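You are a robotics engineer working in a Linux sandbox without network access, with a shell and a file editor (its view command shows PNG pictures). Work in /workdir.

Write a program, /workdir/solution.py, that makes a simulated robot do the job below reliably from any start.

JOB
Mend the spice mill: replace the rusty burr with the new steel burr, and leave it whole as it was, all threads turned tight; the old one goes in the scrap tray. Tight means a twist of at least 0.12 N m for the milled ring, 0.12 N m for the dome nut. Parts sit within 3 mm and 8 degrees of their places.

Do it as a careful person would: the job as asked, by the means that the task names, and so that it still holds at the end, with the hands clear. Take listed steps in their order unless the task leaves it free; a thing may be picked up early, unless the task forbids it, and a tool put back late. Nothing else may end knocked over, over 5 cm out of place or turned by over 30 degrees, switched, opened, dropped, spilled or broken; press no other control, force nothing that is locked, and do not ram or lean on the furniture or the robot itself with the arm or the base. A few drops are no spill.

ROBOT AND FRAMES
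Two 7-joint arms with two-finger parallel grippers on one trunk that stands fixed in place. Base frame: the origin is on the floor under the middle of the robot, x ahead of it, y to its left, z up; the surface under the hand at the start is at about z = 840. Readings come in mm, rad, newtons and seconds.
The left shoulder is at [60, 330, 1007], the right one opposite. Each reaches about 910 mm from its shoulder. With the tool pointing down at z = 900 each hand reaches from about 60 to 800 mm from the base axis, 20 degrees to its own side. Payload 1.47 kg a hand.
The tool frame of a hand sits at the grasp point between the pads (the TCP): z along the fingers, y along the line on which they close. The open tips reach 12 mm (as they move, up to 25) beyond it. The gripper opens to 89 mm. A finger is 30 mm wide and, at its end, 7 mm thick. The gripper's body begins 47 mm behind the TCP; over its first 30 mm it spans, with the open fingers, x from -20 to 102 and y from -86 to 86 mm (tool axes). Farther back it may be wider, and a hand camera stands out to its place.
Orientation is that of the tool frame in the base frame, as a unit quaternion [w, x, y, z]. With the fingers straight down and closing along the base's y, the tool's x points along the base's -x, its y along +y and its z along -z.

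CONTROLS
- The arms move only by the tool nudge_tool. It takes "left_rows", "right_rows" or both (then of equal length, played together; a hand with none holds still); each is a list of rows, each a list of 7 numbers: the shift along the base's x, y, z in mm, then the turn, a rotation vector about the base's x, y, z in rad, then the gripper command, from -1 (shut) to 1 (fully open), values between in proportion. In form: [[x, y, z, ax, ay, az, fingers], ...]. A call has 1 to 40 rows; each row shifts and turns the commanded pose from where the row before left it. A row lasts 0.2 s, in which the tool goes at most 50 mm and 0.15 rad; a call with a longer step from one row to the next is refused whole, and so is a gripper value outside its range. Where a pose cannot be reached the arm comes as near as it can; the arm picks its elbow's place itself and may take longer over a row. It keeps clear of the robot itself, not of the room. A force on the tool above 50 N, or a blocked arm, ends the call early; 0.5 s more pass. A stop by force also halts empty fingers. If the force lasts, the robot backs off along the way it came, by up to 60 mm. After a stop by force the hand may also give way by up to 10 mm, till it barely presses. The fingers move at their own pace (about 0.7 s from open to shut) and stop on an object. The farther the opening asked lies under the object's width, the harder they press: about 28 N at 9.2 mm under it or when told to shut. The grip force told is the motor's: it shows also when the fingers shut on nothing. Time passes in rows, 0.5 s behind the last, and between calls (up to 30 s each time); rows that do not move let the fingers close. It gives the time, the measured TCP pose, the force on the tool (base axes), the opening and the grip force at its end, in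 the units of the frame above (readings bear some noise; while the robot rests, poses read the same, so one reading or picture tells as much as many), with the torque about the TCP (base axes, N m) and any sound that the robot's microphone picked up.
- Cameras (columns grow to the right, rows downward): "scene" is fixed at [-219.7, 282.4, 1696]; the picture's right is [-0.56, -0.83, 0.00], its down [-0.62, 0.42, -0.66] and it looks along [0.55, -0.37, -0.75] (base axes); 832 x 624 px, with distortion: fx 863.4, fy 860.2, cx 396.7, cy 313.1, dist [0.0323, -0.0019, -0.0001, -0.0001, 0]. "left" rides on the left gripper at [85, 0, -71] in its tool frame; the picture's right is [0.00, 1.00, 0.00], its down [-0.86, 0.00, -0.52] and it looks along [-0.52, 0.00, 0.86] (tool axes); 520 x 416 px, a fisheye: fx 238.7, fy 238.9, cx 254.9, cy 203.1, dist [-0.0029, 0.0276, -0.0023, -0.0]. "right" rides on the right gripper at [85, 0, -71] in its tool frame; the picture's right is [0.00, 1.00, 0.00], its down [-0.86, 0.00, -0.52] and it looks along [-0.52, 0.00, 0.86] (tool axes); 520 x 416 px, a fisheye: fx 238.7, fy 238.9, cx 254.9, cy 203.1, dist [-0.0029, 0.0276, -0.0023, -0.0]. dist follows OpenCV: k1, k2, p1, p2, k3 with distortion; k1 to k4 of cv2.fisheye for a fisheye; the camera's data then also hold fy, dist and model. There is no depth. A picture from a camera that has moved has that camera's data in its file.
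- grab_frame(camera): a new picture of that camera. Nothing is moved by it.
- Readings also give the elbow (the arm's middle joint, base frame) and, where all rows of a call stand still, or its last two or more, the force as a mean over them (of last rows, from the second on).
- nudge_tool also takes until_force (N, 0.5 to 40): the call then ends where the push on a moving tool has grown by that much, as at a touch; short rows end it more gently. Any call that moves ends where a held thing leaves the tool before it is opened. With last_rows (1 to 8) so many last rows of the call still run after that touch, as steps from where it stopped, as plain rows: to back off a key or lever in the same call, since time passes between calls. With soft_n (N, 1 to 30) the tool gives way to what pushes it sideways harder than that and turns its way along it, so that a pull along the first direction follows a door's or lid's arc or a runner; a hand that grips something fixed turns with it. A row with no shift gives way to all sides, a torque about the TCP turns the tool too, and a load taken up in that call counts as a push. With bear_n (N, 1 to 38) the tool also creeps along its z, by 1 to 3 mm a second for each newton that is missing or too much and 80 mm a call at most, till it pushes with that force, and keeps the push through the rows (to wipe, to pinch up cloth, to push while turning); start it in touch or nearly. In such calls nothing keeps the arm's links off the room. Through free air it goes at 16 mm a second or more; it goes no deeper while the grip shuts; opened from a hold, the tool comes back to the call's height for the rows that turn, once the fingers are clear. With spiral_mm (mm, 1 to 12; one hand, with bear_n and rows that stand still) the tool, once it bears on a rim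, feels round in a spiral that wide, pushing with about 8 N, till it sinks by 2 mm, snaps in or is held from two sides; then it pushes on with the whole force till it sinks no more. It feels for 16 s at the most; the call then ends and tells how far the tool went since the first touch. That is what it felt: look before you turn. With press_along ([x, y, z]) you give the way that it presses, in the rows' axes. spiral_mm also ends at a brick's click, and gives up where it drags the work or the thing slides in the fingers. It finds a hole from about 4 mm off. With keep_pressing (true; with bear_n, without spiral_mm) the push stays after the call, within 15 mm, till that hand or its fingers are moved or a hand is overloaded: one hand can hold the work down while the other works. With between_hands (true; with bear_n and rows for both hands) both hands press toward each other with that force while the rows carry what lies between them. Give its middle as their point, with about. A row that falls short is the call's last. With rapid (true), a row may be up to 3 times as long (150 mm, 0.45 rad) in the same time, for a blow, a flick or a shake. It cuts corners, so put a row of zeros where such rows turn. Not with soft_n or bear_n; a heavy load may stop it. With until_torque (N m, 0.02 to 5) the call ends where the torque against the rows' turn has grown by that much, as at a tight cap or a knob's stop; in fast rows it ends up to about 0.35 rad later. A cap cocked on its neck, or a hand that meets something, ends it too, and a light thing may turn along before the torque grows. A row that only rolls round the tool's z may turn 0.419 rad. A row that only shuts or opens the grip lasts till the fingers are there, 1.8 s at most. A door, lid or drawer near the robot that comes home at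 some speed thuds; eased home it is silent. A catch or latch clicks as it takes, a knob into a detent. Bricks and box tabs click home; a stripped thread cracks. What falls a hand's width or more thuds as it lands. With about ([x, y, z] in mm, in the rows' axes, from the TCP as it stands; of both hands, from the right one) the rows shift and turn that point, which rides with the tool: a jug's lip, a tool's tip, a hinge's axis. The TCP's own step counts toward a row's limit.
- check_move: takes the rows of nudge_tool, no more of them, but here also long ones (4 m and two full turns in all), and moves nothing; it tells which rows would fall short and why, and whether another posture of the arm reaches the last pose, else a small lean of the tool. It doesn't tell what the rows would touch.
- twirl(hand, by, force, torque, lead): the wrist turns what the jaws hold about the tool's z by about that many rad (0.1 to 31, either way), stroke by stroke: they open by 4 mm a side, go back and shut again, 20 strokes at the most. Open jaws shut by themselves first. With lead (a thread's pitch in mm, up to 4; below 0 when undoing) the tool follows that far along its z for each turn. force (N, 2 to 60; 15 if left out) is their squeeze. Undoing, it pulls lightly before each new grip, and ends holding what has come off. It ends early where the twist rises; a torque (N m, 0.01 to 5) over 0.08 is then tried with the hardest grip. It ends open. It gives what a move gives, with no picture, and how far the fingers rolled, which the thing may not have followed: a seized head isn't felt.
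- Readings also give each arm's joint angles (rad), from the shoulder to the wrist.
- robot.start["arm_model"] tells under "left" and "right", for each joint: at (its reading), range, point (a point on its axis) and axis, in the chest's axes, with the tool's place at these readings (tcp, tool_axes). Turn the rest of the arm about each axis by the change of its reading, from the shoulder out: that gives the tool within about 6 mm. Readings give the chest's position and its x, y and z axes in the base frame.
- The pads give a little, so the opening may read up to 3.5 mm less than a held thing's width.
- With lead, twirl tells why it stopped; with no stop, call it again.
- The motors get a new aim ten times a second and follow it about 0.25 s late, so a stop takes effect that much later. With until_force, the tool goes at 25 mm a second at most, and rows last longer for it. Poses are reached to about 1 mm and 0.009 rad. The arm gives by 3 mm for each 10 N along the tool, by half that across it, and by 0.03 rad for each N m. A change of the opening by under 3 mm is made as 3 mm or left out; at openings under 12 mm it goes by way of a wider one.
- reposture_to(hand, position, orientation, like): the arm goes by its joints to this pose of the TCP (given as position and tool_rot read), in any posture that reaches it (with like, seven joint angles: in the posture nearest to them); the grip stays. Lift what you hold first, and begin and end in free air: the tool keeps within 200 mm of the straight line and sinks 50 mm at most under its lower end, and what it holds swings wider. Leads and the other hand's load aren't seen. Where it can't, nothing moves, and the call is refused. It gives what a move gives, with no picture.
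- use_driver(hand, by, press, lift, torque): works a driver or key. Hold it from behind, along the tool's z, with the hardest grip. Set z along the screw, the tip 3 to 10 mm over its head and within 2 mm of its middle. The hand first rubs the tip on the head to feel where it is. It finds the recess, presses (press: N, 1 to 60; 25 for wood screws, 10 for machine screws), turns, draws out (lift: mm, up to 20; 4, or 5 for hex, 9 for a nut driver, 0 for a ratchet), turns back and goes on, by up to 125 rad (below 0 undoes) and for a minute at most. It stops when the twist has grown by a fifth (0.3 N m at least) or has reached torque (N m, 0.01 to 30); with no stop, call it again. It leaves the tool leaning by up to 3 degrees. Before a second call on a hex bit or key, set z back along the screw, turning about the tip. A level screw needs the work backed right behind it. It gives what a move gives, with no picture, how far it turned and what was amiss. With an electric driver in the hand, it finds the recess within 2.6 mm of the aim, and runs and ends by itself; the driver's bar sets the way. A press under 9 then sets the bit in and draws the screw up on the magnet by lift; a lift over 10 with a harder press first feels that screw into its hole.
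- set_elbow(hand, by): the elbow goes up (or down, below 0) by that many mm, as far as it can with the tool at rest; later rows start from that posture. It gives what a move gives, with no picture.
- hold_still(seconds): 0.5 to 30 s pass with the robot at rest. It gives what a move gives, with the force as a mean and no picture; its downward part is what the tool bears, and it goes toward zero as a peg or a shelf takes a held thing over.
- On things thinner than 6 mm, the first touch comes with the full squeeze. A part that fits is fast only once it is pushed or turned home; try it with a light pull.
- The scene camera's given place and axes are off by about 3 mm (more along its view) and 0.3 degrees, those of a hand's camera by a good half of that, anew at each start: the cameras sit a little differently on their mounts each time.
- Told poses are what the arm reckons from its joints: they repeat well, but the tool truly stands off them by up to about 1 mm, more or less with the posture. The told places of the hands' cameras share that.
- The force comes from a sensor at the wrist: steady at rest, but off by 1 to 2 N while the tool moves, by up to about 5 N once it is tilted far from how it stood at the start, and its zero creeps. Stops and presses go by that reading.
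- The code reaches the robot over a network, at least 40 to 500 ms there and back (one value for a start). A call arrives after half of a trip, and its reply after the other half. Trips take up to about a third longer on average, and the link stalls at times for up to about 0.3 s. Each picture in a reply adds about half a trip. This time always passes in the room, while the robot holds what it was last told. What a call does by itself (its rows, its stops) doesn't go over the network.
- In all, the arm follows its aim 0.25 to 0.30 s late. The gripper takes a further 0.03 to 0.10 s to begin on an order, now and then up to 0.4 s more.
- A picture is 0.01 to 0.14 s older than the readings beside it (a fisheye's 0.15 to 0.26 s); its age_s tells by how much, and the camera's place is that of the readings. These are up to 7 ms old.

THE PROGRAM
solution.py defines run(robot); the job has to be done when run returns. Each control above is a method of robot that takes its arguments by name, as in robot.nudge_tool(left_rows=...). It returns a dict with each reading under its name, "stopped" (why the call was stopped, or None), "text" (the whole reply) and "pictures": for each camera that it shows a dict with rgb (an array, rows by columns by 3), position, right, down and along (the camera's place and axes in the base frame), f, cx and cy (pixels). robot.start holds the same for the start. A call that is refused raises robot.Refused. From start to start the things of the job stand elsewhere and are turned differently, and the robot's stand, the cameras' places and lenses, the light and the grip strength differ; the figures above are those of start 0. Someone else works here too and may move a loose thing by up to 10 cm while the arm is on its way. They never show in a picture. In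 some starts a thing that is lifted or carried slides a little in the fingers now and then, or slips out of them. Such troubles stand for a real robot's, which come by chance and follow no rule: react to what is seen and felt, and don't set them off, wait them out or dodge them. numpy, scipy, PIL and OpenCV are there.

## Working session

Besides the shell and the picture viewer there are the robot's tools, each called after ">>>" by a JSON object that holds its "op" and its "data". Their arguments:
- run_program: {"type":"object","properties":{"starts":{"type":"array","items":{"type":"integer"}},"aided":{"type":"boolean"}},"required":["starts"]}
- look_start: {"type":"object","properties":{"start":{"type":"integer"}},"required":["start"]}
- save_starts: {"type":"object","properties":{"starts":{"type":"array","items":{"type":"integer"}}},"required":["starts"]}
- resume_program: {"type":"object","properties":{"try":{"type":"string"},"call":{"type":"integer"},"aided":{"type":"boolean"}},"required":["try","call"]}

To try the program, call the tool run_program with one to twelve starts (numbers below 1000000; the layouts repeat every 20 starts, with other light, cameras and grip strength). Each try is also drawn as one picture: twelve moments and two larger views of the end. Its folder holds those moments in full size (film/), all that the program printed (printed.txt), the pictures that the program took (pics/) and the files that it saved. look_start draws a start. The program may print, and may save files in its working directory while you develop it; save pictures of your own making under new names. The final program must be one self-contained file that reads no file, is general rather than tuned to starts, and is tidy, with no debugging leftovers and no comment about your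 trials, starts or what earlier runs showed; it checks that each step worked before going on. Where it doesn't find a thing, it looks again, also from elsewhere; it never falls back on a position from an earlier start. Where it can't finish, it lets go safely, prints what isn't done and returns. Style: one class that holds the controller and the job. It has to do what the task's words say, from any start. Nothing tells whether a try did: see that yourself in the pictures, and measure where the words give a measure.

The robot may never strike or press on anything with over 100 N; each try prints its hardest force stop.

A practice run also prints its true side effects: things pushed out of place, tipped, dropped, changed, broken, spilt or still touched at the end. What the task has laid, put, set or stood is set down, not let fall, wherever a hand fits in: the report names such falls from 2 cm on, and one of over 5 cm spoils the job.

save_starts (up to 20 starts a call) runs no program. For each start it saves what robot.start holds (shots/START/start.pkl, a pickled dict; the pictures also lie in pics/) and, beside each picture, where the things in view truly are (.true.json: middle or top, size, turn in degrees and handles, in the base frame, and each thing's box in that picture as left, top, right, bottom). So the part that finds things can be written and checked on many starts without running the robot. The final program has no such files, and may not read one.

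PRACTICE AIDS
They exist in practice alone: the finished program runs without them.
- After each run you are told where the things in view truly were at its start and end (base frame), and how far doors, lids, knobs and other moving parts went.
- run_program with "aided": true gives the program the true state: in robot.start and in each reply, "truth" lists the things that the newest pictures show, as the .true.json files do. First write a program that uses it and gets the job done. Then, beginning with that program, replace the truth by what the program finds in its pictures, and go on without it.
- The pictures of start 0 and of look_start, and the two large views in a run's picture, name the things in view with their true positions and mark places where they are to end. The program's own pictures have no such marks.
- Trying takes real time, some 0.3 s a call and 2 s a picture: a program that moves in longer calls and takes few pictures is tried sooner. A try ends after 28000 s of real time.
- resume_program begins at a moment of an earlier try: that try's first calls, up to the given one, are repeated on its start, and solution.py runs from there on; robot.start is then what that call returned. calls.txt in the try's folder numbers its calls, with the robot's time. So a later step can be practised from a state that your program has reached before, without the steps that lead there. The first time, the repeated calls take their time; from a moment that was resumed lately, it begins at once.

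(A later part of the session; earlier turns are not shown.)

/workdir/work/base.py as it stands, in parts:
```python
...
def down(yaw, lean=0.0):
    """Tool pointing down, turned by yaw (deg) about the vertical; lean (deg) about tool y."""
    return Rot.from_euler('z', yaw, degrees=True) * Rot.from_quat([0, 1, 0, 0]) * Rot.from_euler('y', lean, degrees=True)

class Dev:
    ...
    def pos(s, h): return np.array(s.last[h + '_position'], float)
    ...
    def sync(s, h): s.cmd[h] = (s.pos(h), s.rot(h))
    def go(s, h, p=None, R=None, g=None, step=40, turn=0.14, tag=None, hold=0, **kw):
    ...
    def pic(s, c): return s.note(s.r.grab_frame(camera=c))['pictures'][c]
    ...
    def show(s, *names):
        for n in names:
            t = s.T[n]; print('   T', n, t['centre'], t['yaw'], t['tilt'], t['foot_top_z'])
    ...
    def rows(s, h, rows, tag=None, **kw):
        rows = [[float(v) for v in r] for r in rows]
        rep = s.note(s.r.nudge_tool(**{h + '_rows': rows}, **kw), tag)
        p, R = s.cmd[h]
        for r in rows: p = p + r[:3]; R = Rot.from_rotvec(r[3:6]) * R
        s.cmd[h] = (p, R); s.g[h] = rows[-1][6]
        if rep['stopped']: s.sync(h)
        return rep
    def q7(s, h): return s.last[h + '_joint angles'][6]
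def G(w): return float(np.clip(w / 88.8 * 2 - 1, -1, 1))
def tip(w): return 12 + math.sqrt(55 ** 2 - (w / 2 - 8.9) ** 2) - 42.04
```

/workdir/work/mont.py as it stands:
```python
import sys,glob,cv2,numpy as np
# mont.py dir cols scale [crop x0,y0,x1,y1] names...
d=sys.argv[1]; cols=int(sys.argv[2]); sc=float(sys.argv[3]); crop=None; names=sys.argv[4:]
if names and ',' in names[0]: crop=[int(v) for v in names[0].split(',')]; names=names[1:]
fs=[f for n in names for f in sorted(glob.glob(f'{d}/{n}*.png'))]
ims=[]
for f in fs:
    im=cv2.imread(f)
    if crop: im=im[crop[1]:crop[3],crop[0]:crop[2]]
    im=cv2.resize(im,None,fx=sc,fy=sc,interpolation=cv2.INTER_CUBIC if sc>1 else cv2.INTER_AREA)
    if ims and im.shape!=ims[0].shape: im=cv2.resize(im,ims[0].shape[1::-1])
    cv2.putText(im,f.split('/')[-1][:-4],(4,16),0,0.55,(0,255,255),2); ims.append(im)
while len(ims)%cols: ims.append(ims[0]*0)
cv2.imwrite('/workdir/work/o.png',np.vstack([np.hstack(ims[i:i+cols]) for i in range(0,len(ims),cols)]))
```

View /workdir/work/o.png

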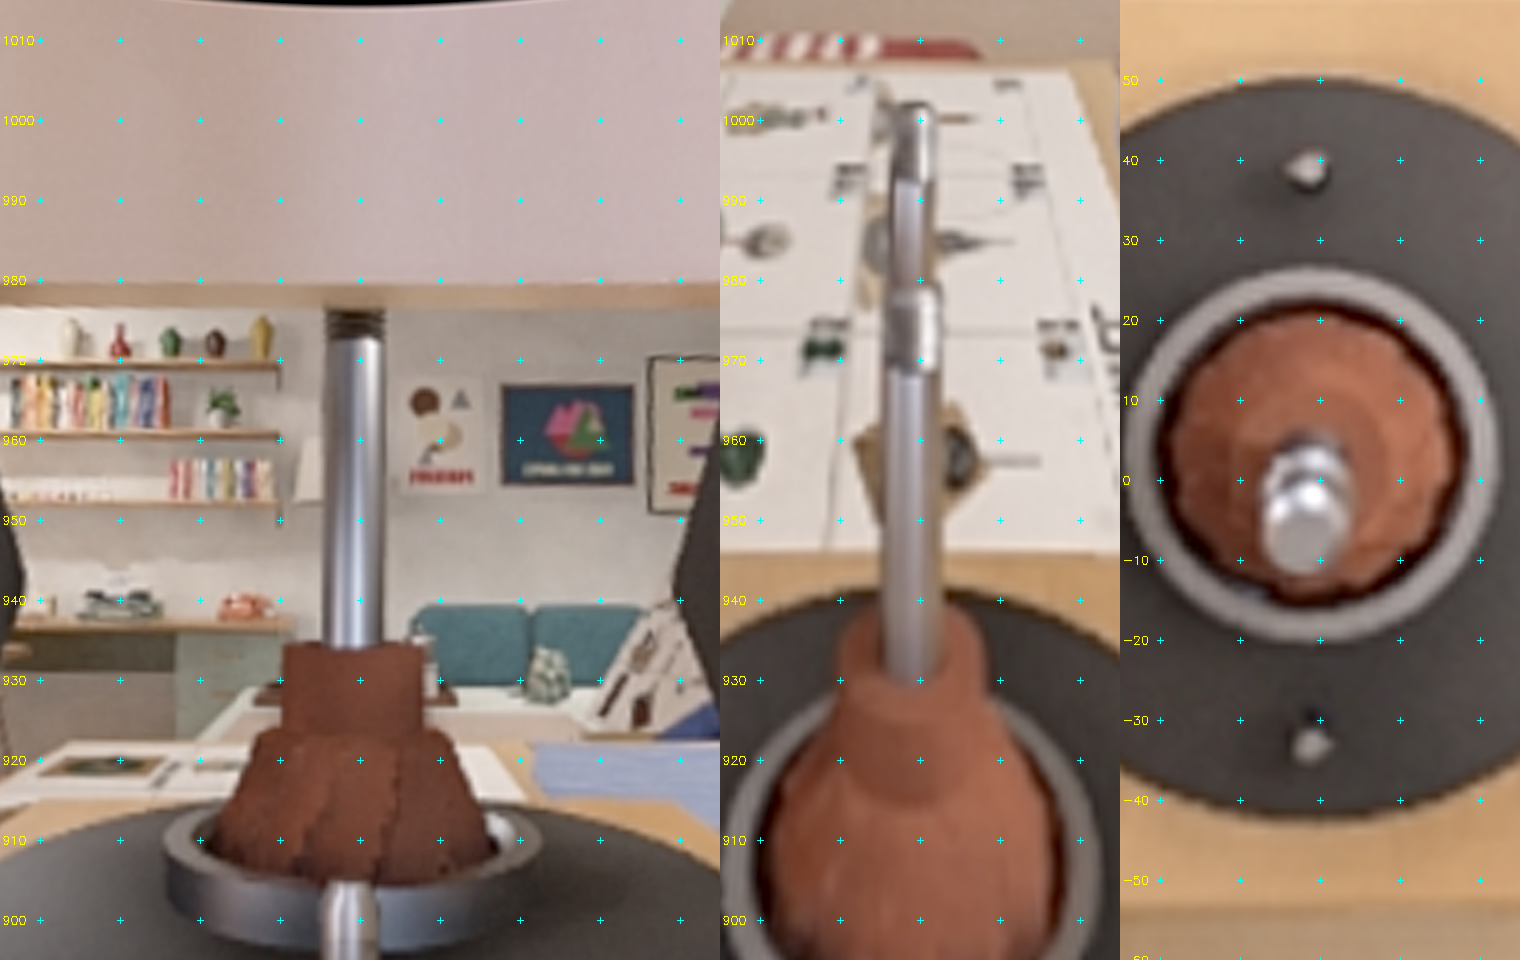

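```bash
cd /workdir; python3 - <<'E'
s=open('work/base.py').read()
s=s.replace("def G(w)","""    def settle(s, h, p, n=4, tol=0.25):
        p = np.array(p, float)
        for i in range(n):
            e = p - s.pos(h); print('    settle', e.round(2))
            if np.abs(e).max() < tol: break
            s.go(h, s.cmd[h][0] + e)
def G(w)""")
open('work/base.py','w').write(s)
E
cat work/base.py > solution.py; cat >> solution.py <<'E'
def run(robot):
    d = Dev(robot); h = 'left'; d.g[h] = 1
    d.go(h, [370, -25, 1070], step=20)
    L = 30; R = down(-90, L)
    def tcp(xy, z0):
        return np.array([xy[0], xy[1], z0]) - R.apply([-7.5, 0, 25])
    d.go(h, tcp([370, -30], 1030), R, g=G(30), tag='over'); d.pic(h)
    d.go(h, tcp([370, -30], 932.5), step=10, until_force=5, tag='at')
    d.settle(h, tcp([370, -30], 932.5)); d.pic(h); d.pic('scene')
    d.go(h, g=G(6), hold=3, tag='shut'); d.pic(h)
    p = d.cmd[h][0].copy()
    d.go(h, p + [6, 0, 0], step=1, hold=3, tag='push'); d.show('spice mill base', 'rusty burr')
    d.go(h, p, step=2, hold=3, tag='back'); d.show('spice mill base', 'rusty burr')
    d.go(h, p + [0, 0, 110], step=8, hold=3, tag='lift'); d.pic(h); d.show('spice mill base', 'rusty burr')
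    d.go(h, tcp([420, 140], 1040)); d.go(h, tcp([420, 140], 880), tag='low'); d.pic(h)
    d.go(h, tcp([420, 140], 860), step=2, until_force=4, tag='set'); d.pic(h); d.pic('scene'); d.show('rusty burr')
    d.go(h, g=G(30), hold=2); d.go(h, tcp([420, 140], 960)); d.pic(h); d.show('rusty burr')
    b = [291, 219]
    d.go(h, tcp(b, 960)); d.go(h, tcp(b, 890)); d.pic(h)
    d.go(h, tcp(b, 862.5), step=8); d.settle(h, tcp(b, 862.5)); d.pic(h)
    d.go(h, g=G(6), hold=3, tag='shut'); d.pic(h); d.show('new steel burr')
    d.go(h, tcp(b, 1045), tag='up', hold=3); d.go(h, tcp([370, -30], 1045)); 
    d.go(h, tcp([370, -30], 1034)); d.settle(h, tcp([370, -30], 1034)); d.pic(h); d.show('new steel burr')
    d.go(h, tcp([370, -30], 1015), step=2, until_force=4, tag='in'); d.pic(h); d.show('new steel burr')
    d.go(h, tcp([370, -30], 925), step=4, until_force=5, tag='in'); d.pic(h); d.show('new steel burr')
    for i in range(6):
        d.go(h, d.cmd[h][0] + [0, 0, 0], hold=1, tag='stay')
        break
E
```

```text
(no output)
```

>>> {"op": "resume_program", "data": {"try": "008_start13", "call": 134, "aided": true}}

```text
start 13: the program ran to its end; ended at 459 s after 45 calls; force stops 0; side effects: sm burr is still touched; picture: runs/009_start13/film.png
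truly, at the start (base frame, mm): new steel burr middle [291.0, 219.0, 854.0], turned -46.0 degrees; brass spacer middle [370.0, -30.0, 950.0], turned -90.0 degrees; mill hopper middle [370.0, -30.0, 943.0], turned -90.0 degrees; mill crank middle [370.0, -63.0, 1002.0], turned -90.0 degrees; milled ring middle [370.0, -30.0, 981.0], turned -90.0 degrees; dome nut middle [370.0, -30.0, 1007.0], turned -90.0 degrees; rusty burr middle [370.0, -30.0, 924.0], turned -90.0 degrees; scrap top [420.0, 140.0, 844.0], turned -90.0 degrees; spice mill base middle [370.0, -30.0, 923.0], turned -90.0 degrees; scrap tray middle [420.0, 140.0, 851.0], turned -90.0 degrees; spice mill leaflet middle [320.0, -325.0, 840.0], turned -90.0 degrees
truly, at the end (base frame, mm): new steel burr middle [370.0, -30.0, 925.0], turned -46.0 degrees; brass spacer middle [330.0, 111.0, 851.0], turned -90.0 degrees; mill hopper middle [450.0, 290.0, 873.0], turned -90.0 degrees; mill crank middle [331.0, 368.0, 856.0], turned -88.0 degrees; milled ring middle [251.0, 300.0, 845.0], turned 12.0 degrees; dome nut middle [250.0, 110.0, 850.0], turned 75.0 degrees; rusty burr middle [420.0, 139.0, 858.0], turned -90.0 degrees; scrap top [420.0, 140.0, 844.0], turned -90.0 degrees; spice mill base middle [370.0, -30.0, 923.0], turned -90.0 degrees; scrap tray middle [420.0, 140.0, 851.0], turned -90.0 degrees; walnut middle [602.0, 102.0, 857.0], turned -166.0 degrees; spice mill leaflet middle [320.0, -325.0, 840.0], turned -90.0 degrees; nut bowl middle [630.0, 120.0, 859.0], turned 90.0 degrees; walnut middle [645.0, 111.0, 859.0], turned -31.0 degrees; walnut middle [630.0, 153.0, 857.0], turned 86.0 degrees; dry crust middle [746.0, -116.0, 855.0], turned -58.0 degrees
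 [370.0, -30.0, 925.0] -90.0 0 [910.0, 939.0]
## lift | clock: 425.3 ; position: [369.4, -35.9, 1068.2] ; tool_rot: [-0.182, 0.683, 0.683, 0.182] ; force: [0.0, -0.3, -1.3] ; mean force: [-0.23, -0.31, -1.25] ; torque: [0.05, 0.0, 0.0] ; width: 18.0 ; grasp_force: 28.8 q7 1.80
   T spice mill base [370.0, -30.0, 923.0] -90.0 0 [840.0, 1007.0]
   T rusty burr [369.0, -30.0, 1035.0] -90.0 0 [1020.0, 1050.0]
## low | clock: 428.7 ; position: [420.2, 134.1, 905.9] ; tool_rot: [-0.182, 0.683, 0.683, 0.182] ; force: [-0.3, -0.2, -0.9] ; torque: [0.02, -0.04, -0.01] ; width: 18.0 ; grasp_force: 28.0 q7 1.47
## set | clock: 431.5 ; position: [420.2, 133.3, 891.6] ; tool_rot: [-0.182, 0.683, 0.683, 0.183] ; force: [0.2, -0.3, 0.0] ; torque: [0.05, -0.01, 0.0] ; width: 18.0 ; grasp_force: 27.7 ; stopped in row 10 (left hand): FORCE q7 1.48
   T rusty burr [420.0, 139.0, 859.0] -90.0 0 [844.0, 873.0]
   T rusty burr [420.0, 139.0, 858.0] -90.0 0 [844.0, 873.0]
    settle [-0.2 -0.3  0.5]
    settle [-0.3 -0.3 -0.9]
    settle [ 0.9 -0.   0.2]
    settle [-0.1 -0.3  0.1]
## shut | clock: 444.4 ; position: [291.4, 212.5, 887.9] ; tool_rot: [-0.182, 0.683, 0.683, 0.183] ; force: [-0.6, -0.5, -0.4] ; mean force: [-0.45, -0.62, -0.15] ; torque: [0.09, -0.05, -0.01] ; width: 18.0 ; grasp_force: 28.1 q7 1.59
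   T new steel burr [291.0, 219.0, 855.0] -46.0 0 [840.0, 869.0]
## up | clock: 446.8 ; position: [291.1, 213.7, 1070.4] ; tool_rot: [-0.182, 0.683, 0.683, 0.183] ; force: [0.1, 0.0, -1.0] ; mean force: [-0.24, 0.02, -0.64] ; torque: [-0.01, 0.01, 0.0] ; width: 18.0 ; grasp_force: 27.6 q7 1.48
    settle [-0.1  0.1 -0.2]
   T new steel burr [370.0, -30.0, 1027.0] -46.0 0 [1012.0, 1041.0]
## in | clock: 452.4 ; position: [369.9, -35.9, 1040.3] ; tool_rot: [-0.182, 0.683, 0.683, 0.183] ; force: [0.1, -0.6, -1.0] ; torque: [0.07, 0.01, 0.02] ; width: 18.0 ; grasp_force: 28.5 q7 1.90
   T new steel burr [369.0, -30.0, 1007.0] -46.0 0 [993.0, 1022.0]
## in | clock: 457.9 ; position: [370.6, -35.8, 957.5] ; tool_rot: [-0.182, 0.683, 0.683, 0.183] ; force: [0.0, -0.6, 0.4] ; torque: [0.06, -0.03, -0.01] ; width: 18.0 ; grasp_force: 27.9 ; stopped in row 23 (left hand): FORCE q7 1.91
   T new steel burr [370.0, -30.0, 925.0] -46.0 0 [910.0, 939.0]
## stay | clock: 459.1 ; position: [370.6, -35.8, 957.5] ; tool_rot: [-0.182, 0.683, 0.683, 0.183] ; force: [-0.2, -0.6, 0.4] ; mean force: [-0.07, -0.51, 0.31] ; torque: [0.07, -0.05, -0.02] ; width: 18.0 ; grasp_force: 27.8 q7 1.91
```

```bash
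cd /workdir; head -c 2500 runs/009_start13/printed.txt; ls runs/009_start13/pics/ | grep png | tr '\n' ' ';  tail -1 runs/009_start13/calls.txt
```

```text
## over | clock: 406.8 ; position: [369.6, -35.6, 1056.0] ; tool_rot: [-0.182, 0.683, 0.683, 0.184] ; force: [-0.5, -0.2, -0.2] ; torque: [0.04, -0.07, -0.03] ; width: 30.4 ; grasp_force: 0.0 q7 1.80
## at | clock: 411.4 ; position: [370.0, -35.5, 957.5] ; tool_rot: [-0.182, 0.684, 0.683, 0.183] ; force: [-0.2, -0.4, -0.1] ; torque: [0.08, -0.01, -0.01] ; width: 30.4 ; grasp_force: 0.0 q7 1.81
    settle [ 0.  -0.5  0.4]
    settle [-0.1  0.5  0.2]
    settle [-0.1  0.4 -0.9]
    settle [-0.1 -0.3  0.1]
## shut | clock: 416.8 ; position: [369.7, -35.7, 957.8] ; tool_rot: [-0.182, 0.683, 0.683, 0.183] ; force: [2.3, -0.7, 0.0] ; mean force: [1.54, -0.58, 0.07] ; torque: [0.04, -0.05, -0.01] ; width: 18.0 ; grasp_force: 27.7 q7 1.81
## push | clock: 419.4 ; position: [371.4, -35.6, 957.7] ; tool_rot: [-0.186, 0.683, 0.682, 0.181] ; force: [-10.7, 3.0, 2.3] ; mean force: [-10.64, 3.19, 2.37] ; torque: [0.11, 0.05, 0.02] ; width: 18.0 ; grasp_force: 27.9 q7 1.81
   T spice mill base [370.0, -30.0, 924.0] -90.0 0 [840.0, 1007.0]
   T rusty burr [371.0, -30.0, 925.0] -90.0 0 [910.0, 939.0]
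## back | clock: 421.2 ; position: [369.9, -35.7, 957.7] ; tool_rot: [-0.182, 0.683, 0.683, 0.182] ; force: [0.1, -0.5, 0.2] ; mean force: [0.23, -0.41, 0.2] ; torque: [0.03, -0.02, -0.01] ; width: 18.0 ; grasp_force: 27.7 q7 1.80
   T spice mill base [370.0, -30.0, 923.0] -90.0 0 [840.0, 1007.0]
   T rusty burr [370.0, -30.0, 925.0] -90.0 0 [910.0, 939.0]
## lift | clock: 425.3 ; position: [369.4, -35.9, 1068.2] ; tool_rot: [-0.182, 0.683, 0.683, 0.182] ; force: [0.0, -0.3, -1.3] ; mean force: [-0.23, -0.31, -1.25] ; torque: [0.05, 0.0, 0.0] ; width: 18.0 ; grasp_force: 28.8 q7 1.80
   T spice mill base [370.0, -30.0, 923.0] -90.0 0 [840.0, 1007.0]
   T rusty burr [369.0, -30.0, 1035.0] -90.0 0 [1020.0, 1050.0]
## low | clock: 428.7 ; position: [420.2, 134.1, 905.9] ; tool_rot: [-0.182, 0.683, 0.683, 0.182] ; force: [-0.3, -0.2, -0.9] ; torque: [0.02, -0.04, -0.01] ; width: 18.0 ; grasp_force: 28.0 q7 1.47
## set | clock: 431.5 ; position: [420.2, 133.3, 891.6] ; tool_rot: [-0.182, 0.683, 0.683, 0.183] ; force: [0.2, -0.3, 0.0] ; torque: [0.05, -0.01, 0.0] ; width: 18.0 ; grasp_force: 27.7 ; stopped in row 10 (left hand): FORCE q7 1.48
   T rusty burr [420.0, 139.0, 859.0] -90.0 0 [844.0, 873.0]
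   T rusty burr [420.0, 139.0, 858.0] -90.0 0 [844.0, 873.0]
    settle [-0.2 -0.3  0.5]
    settle [-0.3 -0.3 -0.9]
    settle [ 0.9 -0.   0.2]
    settle [-0.1 -0.3  0.1]
## shut | 162_scene.png 165_left.png 171_left.png 172_scene.png 174_left.png 178_left.png 181_left.png 183_left.png 184_scene.png 187_left.png 190_left.png 196_left.png 198_left.png 202_left.png 204_left.png 207_left.png 179 459.1 s nudge_tool
```

```bash
cd /workdir/work; python3 mont.py ../runs/009_start13/pics 4 1.5 130,90,390,370 165 174 178 183 190 198 202 207; cp o.png o1.png;  python3 mont.py ../runs/009_start13/pics 2 0.94 172 184; python3 -c "
import cv2,numpy as np
a=cv2.imread('o1.png');b=cv2.imread('o.png');b=cv2.resize(b,(a.shape[1],b.shape[0]));cv2.imwrite('o.png',np.vstack([a,b]))"
```

```text
(no output)
```

View /workdir/work/o.png

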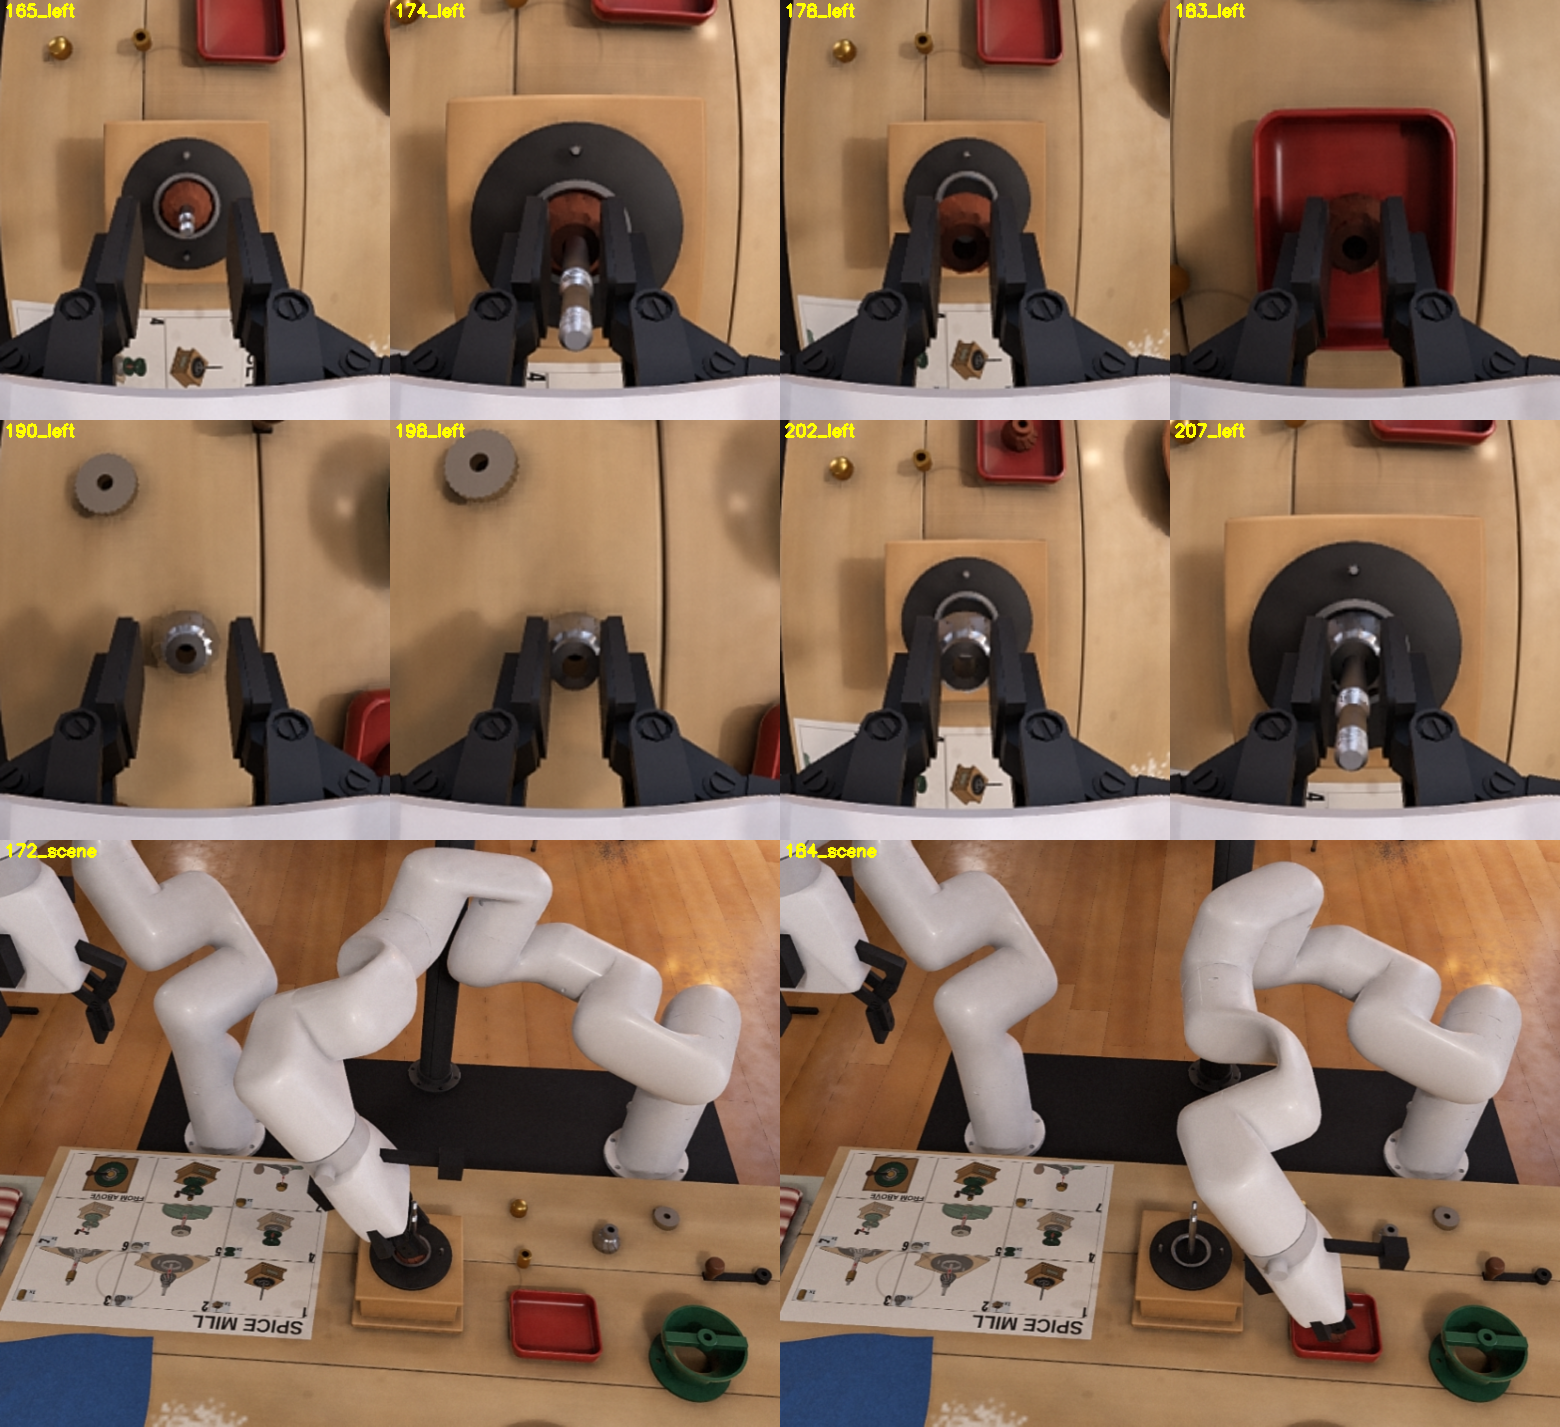

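```bash
cd /workdir; cat work/base.py > solution.py; cat >> solution.py <<'E'
def run(robot):
    d = Dev(robot); h = 'left'; m = [370, -30]
    d.go(h, g=G(30), hold=2); d.go(h, d.cmd[h][0] + [0, 0, 100])
    d.go(h, [330, 111, 1060], down(-90)); d.go(h, [330, 111, 875]); d.go(h, g=G(5), hold=2, tag='spacer')
    d.go(h, [330, 111, 1050]); d.go(h, [370, -30, 1047], hold=1); d.pic(h)
    d.go(h, [370, -30, 965], step=4, until_force=4, tag='in'); d.pic(h); d.show('brass spacer')
    d.go(h, g=G(28), hold=2); d.go(h, [370, -30, 1050])
    d.go(h, [450, 290, 1050], g=G(30)); d.go(h, [450, 290, 918]); d.go(h, g=G(6), hold=2, tag='hopper')
    d.go(h, [450, 290, 1105]); d.go(h, [370, -30, 1105]); d.go(h, [370, -30, 1030], step=15, hold=1); d.pic(h)
    d.go(h, [370, -30, 980], step=3, until_force=6, tag='in'); d.pic(h); d.show('mill hopper')
    d.go(h, g=G(30), hold=2); d.go(h, [370, -30, 1050]); d.pic(h); d.show('mill hopper')
    d.go(h, [251, 300, 1050], g=G(44)); d.go(h, [251, 300, 866.5]); d.go(h, g=G(20), hold=2, tag='ring')
    d.go(h, [251, 300, 1045]); d.go(h, [370, -30, 1045]); 
    a = 2.85 - d.q7(h); d.go(h, None, down(-90 + math.degrees(a)), hold=1, tag='wound'); d.pic(h)
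    d.go(h, [370, -30, 1000], step=3, until_force=3, tag='in'); d.pic(h); d.show('milled ring')
    C = G(20); O = G(40)
    d.rows(h, [[0,0,-1.5,0,0,0,C]] + [[0]*6+[C]] * 2, tag='press')
    for k in range(9):
        n = 14 if k < 5 else 38
        r = d.rows(h, [[0,0,-1.25*5.7/n/6.283,0,0,-5.7/n,C]] * n + [[0]*6+[C]] * 2, until_torque=0.06, tag='stroke %d' % k)
        d.pic(h); d.show('milled ring')
        if r['stopped'] and k >= 5: break
        a = 2.85 - d.q7(h)
        d.rows(h, [[0,0,1.0,0,0,0,C], [0]*6+[O]] + [[0,0,0,0,0,a/14,O]] * 14 + [[0]*6+[O], [0]*6+[C], [0,0,-1.0,0,0,0,C]], tag='back')
    for k in range(10):
        d.rows(h, [[0,0,0,0,0,-0.04,C]] + [[0]*6+[C]] * 2, tag='tight')
        if abs(d.last['left_torque'][2]) > 0.3: break
    d.pic(h); d.show('milled ring', 'spice mill base', 'mill hopper')
E
```

```text
(no output)
```

>>> {"op": "resume_program", "data": {"try": "009_start13", "call": 179, "aided": true}}

```text
start 13: the program ran to its end; ended at 594 s after 64 calls; force stops 0; side effects: sm setter is still touched; picture: runs/010_start13/film.png
truly, at the start (base frame, mm): new steel burr middle [291.0, 219.0, 854.0], turned -46.0 degrees; brass spacer middle [370.0, -30.0, 950.0], turned -90.0 degrees; mill hopper middle [370.0, -30.0, 943.0], turned -90.0 degrees; mill crank middle [370.0, -63.0, 1002.0], turned -90.0 degrees; milled ring middle [370.0, -30.0, 981.0], turned -90.0 degrees; dome nut middle [370.0, -30.0, 1007.0], turned -90.0 degrees; rusty burr middle [370.0, -30.0, 924.0], turned -90.0 degrees; scrap top [420.0, 140.0, 844.0], turned -90.0 degrees; spice mill base middle [370.0, -30.0, 923.0], turned -90.0 degrees; scrap tray middle [420.0, 140.0, 851.0], turned -90.0 degrees; spice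 mill leaflet middle [320.0, -325.0, 840.0], turned -90.0 degrees
truly, at the end (base frame, mm): new steel burr middle [370.0, -30.0, 924.0], turned -46.0 degrees; brass spacer middle [370.0, -30.0, 950.0], turned -79.0 degrees; mill hopper middle [370.0, -30.0, 943.0], turned -90.0 degrees; mill crank middle [331.0, 368.0, 856.0], turned -88.0 degrees; milled ring middle [370.0, -30.0, 981.0], turned 64.0 degrees; dome nut middle [250.0, 110.0, 850.0], turned 75.0 degrees; rusty burr middle [420.0, 139.0, 858.0], turned -90.0 degrees; scrap top [420.0, 140.0, 844.0], turned -90.0 degrees; spice mill base middle [370.0, -30.0, 923.0], turned -90.0 degrees; scrap tray middle [420.0, 140.0, 851.0], turned -90.0 degrees; walnut middle [602.0, 102.0, 857.0], turned -166.0 degrees; nut bowl middle [630.0, 120.0, 859.0], turned 90.0 degrees; walnut middle [645.0, 111.0, 859.0], turned -31.0 degrees; spice mill leaflet middle [320.0, -325.0, 840.0], turned -90.0 degrees; walnut middle [630.0, 153.0, 857.0], turned 86.0 degrees; dry crust middle [746.0, -116.0, 855.0], turned -58.0 degrees
.06] ; width: 31.7 ; grasp_force: 27.7 ; stopped in row 25 (left hand): the torque grew by the amount asked; the commanded pose is now the measured one q7 -0.67
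   T milled ring [370.0, -30.0, 981.0] 73.0 0 [976.0, 986.0]
## tight | clock: 584.3 ; position: [370.5, -29.1, 1000.3] ; tool_rot: [0.001, 0.711, -0.703, -0.003] ; force: [-0.5, 3.5, 1.4] ; mean force: [-0.07, 2.8, 1.01] ; torque: [0.02, 0.03, 0.05] ; width: 31.7 ; grasp_force: 27.6 q7 -0.70
## tight | clock: 585.5 ; position: [370.5, -29.1, 1000.3] ; tool_rot: [-0.001, -0.698, 0.716, 0.002] ; force: [-0.5, 3.4, 0.9] ; mean force: [-0.05, 2.9, 0.75] ; torque: [0.04, 0.01, 0.16] ; width: 31.7 ; grasp_force: 28.1 q7 -0.74
## tight | clock: 586.8 ; position: [370.5, -29.3, 1000.3] ; tool_rot: [-0.001, -0.684, 0.73, 0.003] ; force: [0.6, 0.0, 0.1] ; mean force: [0.69, 0.12, 0.1] ; torque: [0.0, 0.07, 0.21] ; width: 31.7 ; grasp_force: 27.6 q7 -0.78
## tight | clock: 588.0 ; position: [370.5, -29.2, 1000.3] ; tool_rot: [0.0, -0.668, 0.744, 0.002] ; force: [0.1, 0.3, 0.2] ; mean force: [0.35, 0.09, 0.04] ; torque: [0.03, -0.02, 0.11] ; width: 31.1 ; grasp_force: 27.7 q7 -0.82
## tight | clock: 589.2 ; position: [370.5, -29.1, 1000.3] ; tool_rot: [-0.001, -0.655, 0.756, 0.002] ; force: [0.8, -0.7, -0.2] ; mean force: [0.14, -0.37, -0.04] ; torque: [0.04, 0.17, 0.17] ; width: 31.1 ; grasp_force: 28.2 q7 -0.85
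## tight | clock: 590.5 ; position: [370.5, -29.0, 1000.3] ; tool_rot: [0.0, -0.639, 0.769, 0.003] ; force: [1.3, -0.6, 0.2] ; mean force: [0.31, -0.17, 0.13] ; torque: [0.0, 0.14, 0.24] ; width: 31.1 ; grasp_force: 27.4 q7 -0.90
## tight | clock: 591.7 ; position: [370.5, -29.3, 1000.3] ; tool_rot: [0.0, -0.623, 0.782, 0.002] ; force: [0.1, -0.4, -0.1] ; mean force: [0.33, -0.29, 0.0] ; torque: [-0.08, -0.09, 0.27] ; width: 30.8 ; grasp_force: 27.7 q7 -0.94
## tight | clock: 593.0 ; position: [370.6, -29.1, 1000.3] ; tool_rot: [0.0, -0.609, 0.793, 0.002] ; force: [1.0, -0.6, 0.0] ; mean force: [0.03, -0.21, 0.11] ; torque: [0.02, 0.06, 0.26] ; width: 30.8 ; grasp_force: 27.6 q7 -0.97
## tight | clock: 594.2 ; position: [370.6, -29.1, 1000.2] ; tool_rot: [0.001, -0.593, 0.805, 0.003] ; force: [-0.8, 2.8, 0.7] ; mean force: [-0.32, 1.7, 0.32] ; torque: [0.04, -0.03, 0.31] ; width: 31.1 ; grasp_force: 27.9 q7 -1.01
   T milled ring [370.0, -30.0, 981.0] 64.0 0 [976.0, 986.0]
   T spice mill base [370.0, -30.0, 923.0] -90.0 0 [840.0, 1007.0]
   T mill hopper [370.0, -30.0, 943.0] -90.0 0 [910.0, 976.0]
```

```bash
cd /workdir; cat > work/short.sh <<'E'
sed -E 's/tool_rot: \[[^]]*\] ; //; s/ force: \[[^]]*\] ; mean/ mean/; s/position: //; s/clock: //; s/grasp_force/gf/' "$@"
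E
sh work/short.sh runs/010_start13/printed.txt;  tail -1 runs/010_start13/calls.txt
```

```text
## spacer | 466.3 ; [329.6, 111.5, 875.6] ; mean force: [0.11, 0.08, 0.06] ; torque: [0.03, 0.02, 0.0] ; width: 16.0 ; gf: 28.1 q7 1.48
## in | 472.2 ; [369.4, -29.8, 1019.6] ; force: [0.1, 0.1, -0.5] ; torque: [-0.01, 0.02, -0.01] ; width: 16.0 ; gf: 27.3 ; stopped in row 9 (left hand): FORCE q7 1.81
   T brass spacer [369.0, -30.0, 995.0] -90.0 1 [984.0, 1006.0]
## hopper | 480.0 ; [449.4, 290.7, 918.0] ; mean force: [-0.08, 0.22, 0.4] ; torque: [-0.08, -0.05, 0.0] ; width: 20.0 ; gf: 28.0 q7 1.20
## in | 490.1 ; [370.5, -29.8, 987.6] ; force: [-0.1, 0.0, -2.4] ; torque: [0.02, -0.02, 0.0] ; width: 20.0 ; gf: 28.4 ; stopped in row 17 (left hand): FORCE q7 1.77
   T mill hopper [370.0, -30.0, 943.0] -90.0 0 [910.0, 976.0]
   T mill hopper [370.0, -30.0, 943.0] -90.0 0 [910.0, 976.0]
## ring | 498.8 ; [251.3, 300.5, 866.1] ; mean force: [-0.18, 0.33, 0.03] ; torque: [-0.01, -0.04, 0.01] ; width: 31.1 ; gf: 28.1 q7 1.19
## wound | 506.1 ; [369.8, -29.1, 1044.9] ; force: [0.1, 0.1, -0.8] ; torque: [-0.01, 0.02, 0.0] ; width: 31.1 ; gf: 27.7 q7 2.76
## in | 509.6 ; [369.6, -29.2, 1009.1] ; force: [0.2, 0.4, 0.0] ; torque: [-0.07, 0.05, -0.01] ; width: 31.1 ; gf: 27.5 ; stopped in row 14 (left hand): FORCE q7 2.74
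   T milled ring [370.0, -30.0, 988.0] 71.0 0 [983.0, 994.0]
## press | 511.0 ; [369.6, -29.2, 1009.1] ; mean force: [-0.13, 0.4, 2.3] ; torque: [-0.09, 0.05, -0.01] ; width: 31.1 ; gf: 27.9 q7 2.74
## stroke 0 | 516.4 ; [369.4, -29.8, 1008.0] ; mean force: [1.13, -0.1, 4.39] ; torque: [0.1, 0.0, 0.02] ; width: 31.1 ; gf: 27.8 q7 -2.28
   T milled ring [370.0, -30.0, 987.0] 105.0 0 [982.0, 992.0]
## back | 521.7 ; [369.8, -29.2, 1007.2] ; force: [-0.4, 0.2, 2.2] ; torque: [0.04, 0.03, 0.02] ; width: 30.8 ; gf: 27.9 q7 2.21
## stroke 1 | 525.5 ; [369.5, -29.2, 1006.2] ; mean force: [0.41, 1.72, 3.95] ; torque: [-0.02, 0.02, 0.01] ; width: 30.8 ; gf: 27.8 q7 -2.84
   T milled ring [370.0, -30.0, 986.0] 137.0 0 [981.0, 991.0]
## back | 530.9 ; [369.9, -28.9, 1005.7] ; force: [1.1, -0.2, 1.3] ; torque: [0.03, 0.01, 0.02] ; width: 31.7 ; gf: 27.8 q7 2.19
## stroke 2 | 535.6 ; [369.6, -29.4, 1004.9] ; mean force: [-0.45, 2.26, 5.61] ; torque: [0.01, 0.02, 0.02] ; width: 31.7 ; gf: 27.9 q7 -2.85
   T milled ring [370.0, -30.0, 985.0] 171.0 0 [980.0, 990.0]
## back | 541.9 ; [369.7, -29.0, 1004.2] ; force: [-1.1, 2.7, 2.5] ; torque: [-0.02, 0.08, 0.0] ; width: 31.1 ; gf: 28.0 q7 2.27
## stroke 3 | 547.3 ; [369.3, -29.2, 1003.0] ; mean force: [0.29, 2.04, 3.66] ; torque: [0.0, 0.0, 0.02] ; width: 30.8 ; gf: 27.2 q7 -2.84
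   T milled ring [370.0, -30.0, 984.0] -155.0 0 [979.0, 989.0]
## back | 552.6 ; [370.3, -30.0, 1002.5] ; force: [0.7, 0.4, 0.0] ; torque: [0.01, -0.04, 0.02] ; width: 31.7 ; gf: 27.9 q7 2.58
## stroke 4 | 556.5 ; [370.1, -29.7, 1001.5] ; mean force: [3.16, 0.76, 2.35] ; torque: [-0.01, 0.06, 0.01] ; width: 31.7 ; gf: 28.0 q7 -2.85
   T milled ring [370.0, -30.0, 983.0] -123.0 0 [978.0, 988.0]
## back | 561.7 ; [369.9, -29.5, 1001.9] ; force: [-0.1, 0.8, 2.2] ; torque: [0.05, -0.02, 0.02] ; width: 31.1 ; gf: 27.7 q7 2.86
## stroke 5 | 572.0 ; [370.3, -29.5, 1000.6] ; mean force: [-0.02, -0.15, -0.19] ; torque: [0.06, 0.0, -0.02] ; width: 31.1 ; gf: 27.8 q7 -2.83
   T milled ring [370.0, -30.0, 982.0] -89.0 0 [977.0, 987.0]
## back | 577.3 ; [370.2, -29.4, 1001.1] ; force: [1.4, 0.7, -0.4] ; torque: [0.03, 0.04, 0.02] ; width: 31.7 ; gf: 28.1 q7 2.85
## stroke 6 | 582.9 ; [370.4, -29.0, 1000.4] ; force: [1.1, 1.7, 0.9] ; torque: [0.02, 0.12, -0.06] ; width: 31.7 ; gf: 27.7 ; stopped in row 25 (left hand): the torque grew by the amount asked; the commanded pose is now the measured one q7 -0.67
   T milled ring [370.0, -30.0, 981.0] 73.0 0 [976.0, 986.0]
## tight | 584.3 ; [370.5, -29.1, 1000.3] ; mean force: [-0.07, 2.8, 1.01] ; torque: [0.02, 0.03, 0.05] ; width: 31.7 ; gf: 27.6 q7 -0.70
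## tight | 585.5 ; [370.5, -29.1, 1000.3] ; mean force: [-0.05, 2.9, 0.75] ; torque: [0.04, 0.01, 0.16] ; width: 31.7 ; gf: 28.1 q7 -0.74
## tight | 586.8 ; [370.5, -29.3, 1000.3] ; mean force: [0.69, 0.12, 0.1] ; torque: [0.0, 0.07, 0.21] ; width: 31.7 ; gf: 27.6 q7 -0.78
## tight | 588.0 ; [370.5, -29.2, 1000.3] ; mean force: [0.35, 0.09, 0.04] ; torque: [0.03, -0.02, 0.11] ; width: 31.1 ; gf: 27.7 q7 -0.82
## tight | 589.2 ; [370.5, -29.1, 1000.3] ; mean force: [0.14, -0.37, -0.04] ; torque: [0.04, 0.17, 0.17] ; width: 31.1 ; gf: 28.2 q7 -0.85
## tight | 590.5 ; [370.5, -29.0, 1000.3] ; mean force: [0.31, -0.17, 0.13] ; torque: [0.0, 0.14, 0.24] ; width: 31.1 ; gf: 27.4 q7 -0.90
## tight | 591.7 ; [370.5, -29.3, 1000.3] ; mean force: [0.33, -0.29, 0.0] ; torque: [-0.08, -0.09, 0.27] ; width: 30.8 ; gf: 27.7 q7 -0.94
## tight | 593.0 ; [370.6, -29.1, 1000.3] ; mean force: [0.03, -0.21, 0.11] ; torque: [0.02, 0.06, 0.26] ; width: 30.8 ; gf: 27.6 q7 -0.97
## tight | 594.2 ; [370.6, -29.1, 1000.2] ; mean force: [-0.32, 1.7, 0.32] ; torque: [0.04, -0.03, 0.31] ; width: 31.1 ; gf: 27.9 q7 -1.01
   T milled ring [370.0, -30.0, 981.0] 64.0 0 [976.0, 986.0]
   T spice mill base [370.0, -30.0, 923.0] -90.0 0 [840.0, 1007.0]
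   T mill hopper [370.0, -30.0, 943.0] -90.0 0 [910.0, 976.0]
243 594.3 s grab_frame
```

```bash
cd /workdir; cat work/base.py > solution.py; cat >> solution.py <<'E'
def run(robot):
    d = Dev(robot); h = 'left'; m = [370, -30]
    d.go(h, g=G(42), hold=2); d.go(h, [370, -30, 1060])
    d.go(h, [330, 200, 1060], down(0), g=G(32)); d.go(h, [330.3, 400, 1000], down(-90)); d.go(h, [330.3, 400, 866]); d.go(h, g=G(5), hold=2, tag='crank')
    d.go(h, [330, 400, 1060]); d.go(h, [370, -30, 1060]); d.go(h, [370, -30, 1040], hold=1); d.pic(h); d.show('mill crank')
    d.go(h, [370, -30, 1005], step=2, until_force=3, tag='in'); d.pic(h); d.show('mill crank')
    if d.pos(h)[2] > 1016:
        d.rows(h, [[0]*6+[d.g[h]]] * 3, bear_n=5, spiral_mm=3, tag='spiral'); d.sync(h); d.show('mill crank', 'spice mill base')
    d.go(h, g=G(30), hold=2); d.go(h, [370, -30, 1060]); d.pic(h); d.show('mill crank')
    d.go(h, [250, 110, 1060], g=G(36)); d.go(h, [250, 110, 867]); d.go(h, g=G(10), hold=2, tag='nut')
    d.go(h, [250, 110, 1060]); d.go(h, [370, -30, 1060]); 
    a = 2.7 - d.q7(h); d.go(h, [370, -30, 1040], down(-90 + math.degrees(a)), hold=1, tag='wound'); d.pic(h)
    d.go(h, [370, -30, 1020], step=2, until_force=3, tag='in'); d.pic(h); d.show('dome nut')
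    C = G(10); O = G(30)
    d.rows(h, [[0,0,-1.5,0,0,0,C]] + [[0]*6+[C]] * 2, tag='press')
    for k in range(9):
        n = 13 if k < 6 else 26
        r = d.rows(h, [[0,0,-1.0*5.4/n/6.283,0,0,-5.4/n,C]] * n + [[0]*6+[C]] * 2, until_torque=0.06, tag='stroke %d' % k)
        d.pic(h); d.show('dome nut', 'mill crank')
        if r['stopped'] and k >= 3: break
        a = 5.4
        d.rows(h, [[0,0,1.0,0,0,0,C], [0]*6+[O]] + [[0,0,0,0,0,a/13,O]] * 13 + [[0]*6+[O], [0]*6+[C], [0,0,-1.0,0,0,0,C]])
    for k in range(10):
        d.rows(h, [[0,0,0,0,0,-0.06,C]] + [[0]*6+[C]] * 2, tag='tight')
        if abs(d.last['left_torque'][2]) > 0.25: break
    d.pic(h); d.show('dome nut', 'mill crank', 'spice mill base')
    d.go(h, g=G(40), hold=2); d.go(h, [370, -30, 1100]); d.pic(h); d.show('dome nut', 'mill crank', 'spice mill base')
E
```

```text
(no output)
```

>>> {"op": "resume_program", "data": {"try": "010_start13", "call": 243, "aided": true}}

```text
start 13: the program ran to its end; ended at 748 s after 67 calls; force stops 0; side effects: none; picture: runs/011_start13/film.png
truly, at the start (base frame, mm): new steel burr middle [291.0, 219.0, 854.0], turned -46.0 degrees; brass spacer middle [370.0, -30.0, 950.0], turned -90.0 degrees; mill hopper middle [370.0, -30.0, 943.0], turned -90.0 degrees; mill crank middle [370.0, -63.0, 1002.0], turned -90.0 degrees; milled ring middle [370.0, -30.0, 981.0], turned -90.0 degrees; dome nut middle [370.0, -30.0, 1007.0], turned -90.0 degrees; rusty burr middle [370.0, -30.0, 924.0], turned -90.0 degrees; scrap top [420.0, 140.0, 844.0], turned -90.0 degrees; spice mill base middle [370.0, -30.0, 923.0], turned -90.0 degrees; scrap tray middle [420.0, 140.0, 851.0], turned -90.0 degrees; spice mill leaflet middle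 [320.0, -325.0, 840.0], turned -90.0 degrees
truly, at the end (base frame, mm): new steel burr middle [370.0, -30.0, 924.0], turned -46.0 degrees; brass spacer middle [371.0, -30.0, 950.0], turned -82.0 degrees; mill hopper middle [370.0, -30.0, 943.0], turned -90.0 degrees; mill crank middle [331.0, 368.0, 856.0], turned -88.0 degrees; milled ring middle [370.0, -30.0, 981.0], turned 64.0 degrees; dome nut middle [472.0, -697.0, 749.0], turned 133.0 degrees; rusty burr middle [420.0, 139.0, 858.0], turned -90.0 degrees; scrap top [420.0, 140.0, 844.0], turned -90.0 degrees; spice mill base middle [370.0, -30.0, 923.0], turned -90.0 degrees; scrap tray middle [420.0, 140.0, 851.0], turned -90.0 degrees; walnut middle [602.0, 102.0, 857.0], turned -166.0 degrees; spice mill leaflet middle [320.0, -325.0, 840.0], turned -90.0 degrees; nut bowl middle [630.0, 120.0, 859.0], turned 90.0 degrees; walnut middle [645.0, 111.0, 859.0], turned -31.0 degrees; walnut middle [630.0, 153.0, 857.0], turned 86.0 degrees; blue rag middle [567.0, -408.0, 841.0], its own corners [[680.0, -497.0, 841.0], [658.0, -301.0, 841.0], [461.0, -322.0, 841.0], [483.0, -518.0, 841.0]], 100% lying open
 width: 10.1 ; grasp_force: 0.0 q7 1.94
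## tight | clock: 734.6 ; position: [367.6, -28.6, 1024.6] ; tool_rot: [-0.001, 0.973, 0.232, 0.001] ; force: [0.3, -0.4, -0.4] ; mean force: [0.29, -0.26, -0.34] ; torque: [0.07, 0.06, 0.01] ; width: 10.1 ; grasp_force: 0.0 q7 1.88
## tight | clock: 735.9 ; position: [367.7, -28.6, 1024.6] ; tool_rot: [-0.001, 0.979, 0.204, 0.001] ; force: [0.2, -0.1, 0.0] ; mean force: [0.3, -0.27, -0.14] ; torque: [0.02, 0.05, 0.01] ; width: 10.1 ; grasp_force: 0.0 q7 1.83
## tight | clock: 737.1 ; position: [367.8, -28.7, 1024.5] ; tool_rot: [-0.001, 0.985, 0.171, 0.002] ; force: [0.4, -0.4, -0.1] ; mean force: [0.41, -0.42, -0.13] ; torque: [0.07, 0.07, 0.01] ; width: 10.1 ; grasp_force: 0.0 q7 1.78
## tight | clock: 738.4 ; position: [367.9, -28.7, 1024.5] ; tool_rot: [-0.001, 0.99, 0.143, 0.002] ; force: [0.4, 0.1, -0.2] ; mean force: [0.33, 0.04, -0.25] ; torque: [-0.01, 0.06, 0.01] ; width: 10.1 ; grasp_force: 0.2 q7 1.73
## tight | clock: 739.6 ; position: [368.0, -28.5, 1024.5] ; tool_rot: [-0.001, 0.993, 0.115, 0.002] ; force: [0.6, -0.3, -0.2] ; mean force: [0.51, -0.24, -0.3] ; torque: [0.06, 0.1, 0.01] ; width: 10.1 ; grasp_force: 0.0 q7 1.68
## tight | clock: 740.9 ; position: [368.1, -28.7, 1024.5] ; tool_rot: [-0.001, 0.996, 0.085, 0.002] ; force: [0.7, -0.4, -0.2] ; mean force: [0.57, -0.52, -0.28] ; torque: [0.07, 0.12, 0.01] ; width: 10.1 ; grasp_force: 0.0 q7 1.62
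## tight | clock: 742.1 ; position: [367.8, -29.6, 1024.6] ; tool_rot: [-0.001, 0.999, 0.051, 0.0] ; force: [0.0, 0.2, -0.8] ; mean force: [0.27, 0.05, -0.37] ; torque: [-0.02, 0.02, 0.01] ; width: 10.1 ; grasp_force: 0.1 q7 1.56
## tight | clock: 743.4 ; position: [367.9, -29.5, 1024.6] ; tool_rot: [-0.001, 1.0, 0.024, 0.0] ; force: [0.4, -0.1, -0.2] ; mean force: [0.47, -0.1, -0.3] ; torque: [0.03, 0.08, 0.01] ; width: 10.1 ; grasp_force: 0.0 q7 1.52
## tight | clock: 744.6 ; position: [368.0, -29.4, 1024.5] ; tool_rot: [-0.002, 1.0, -0.005, 0.001] ; force: [0.4, -0.1, -0.6] ; mean force: [0.33, -0.16, -0.57] ; torque: [0.03, 0.07, 0.0] ; width: 10.1 ; grasp_force: 0.0 q7 1.46
   T dome nut [472.0, -697.0, 749.0] 133.0 156 [735.0, 764.0]
   T mill crank [331.0, 368.0, 856.0] -88.0 0 [840.0, 873.0]
   T spice mill base [370.0, -30.0, 923.0] -90.0 0 [840.0, 1007.0]
   T dome nut [472.0, -697.0, 749.0] 133.0 156 [735.0, 764.0]
   T mill crank [331.0, 368.0, 856.0] -88.0 0 [840.0, 873.0]
   T spice mill base [370.0, -30.0, 923.0] -90.0 0 [840.0, 1007.0]
```

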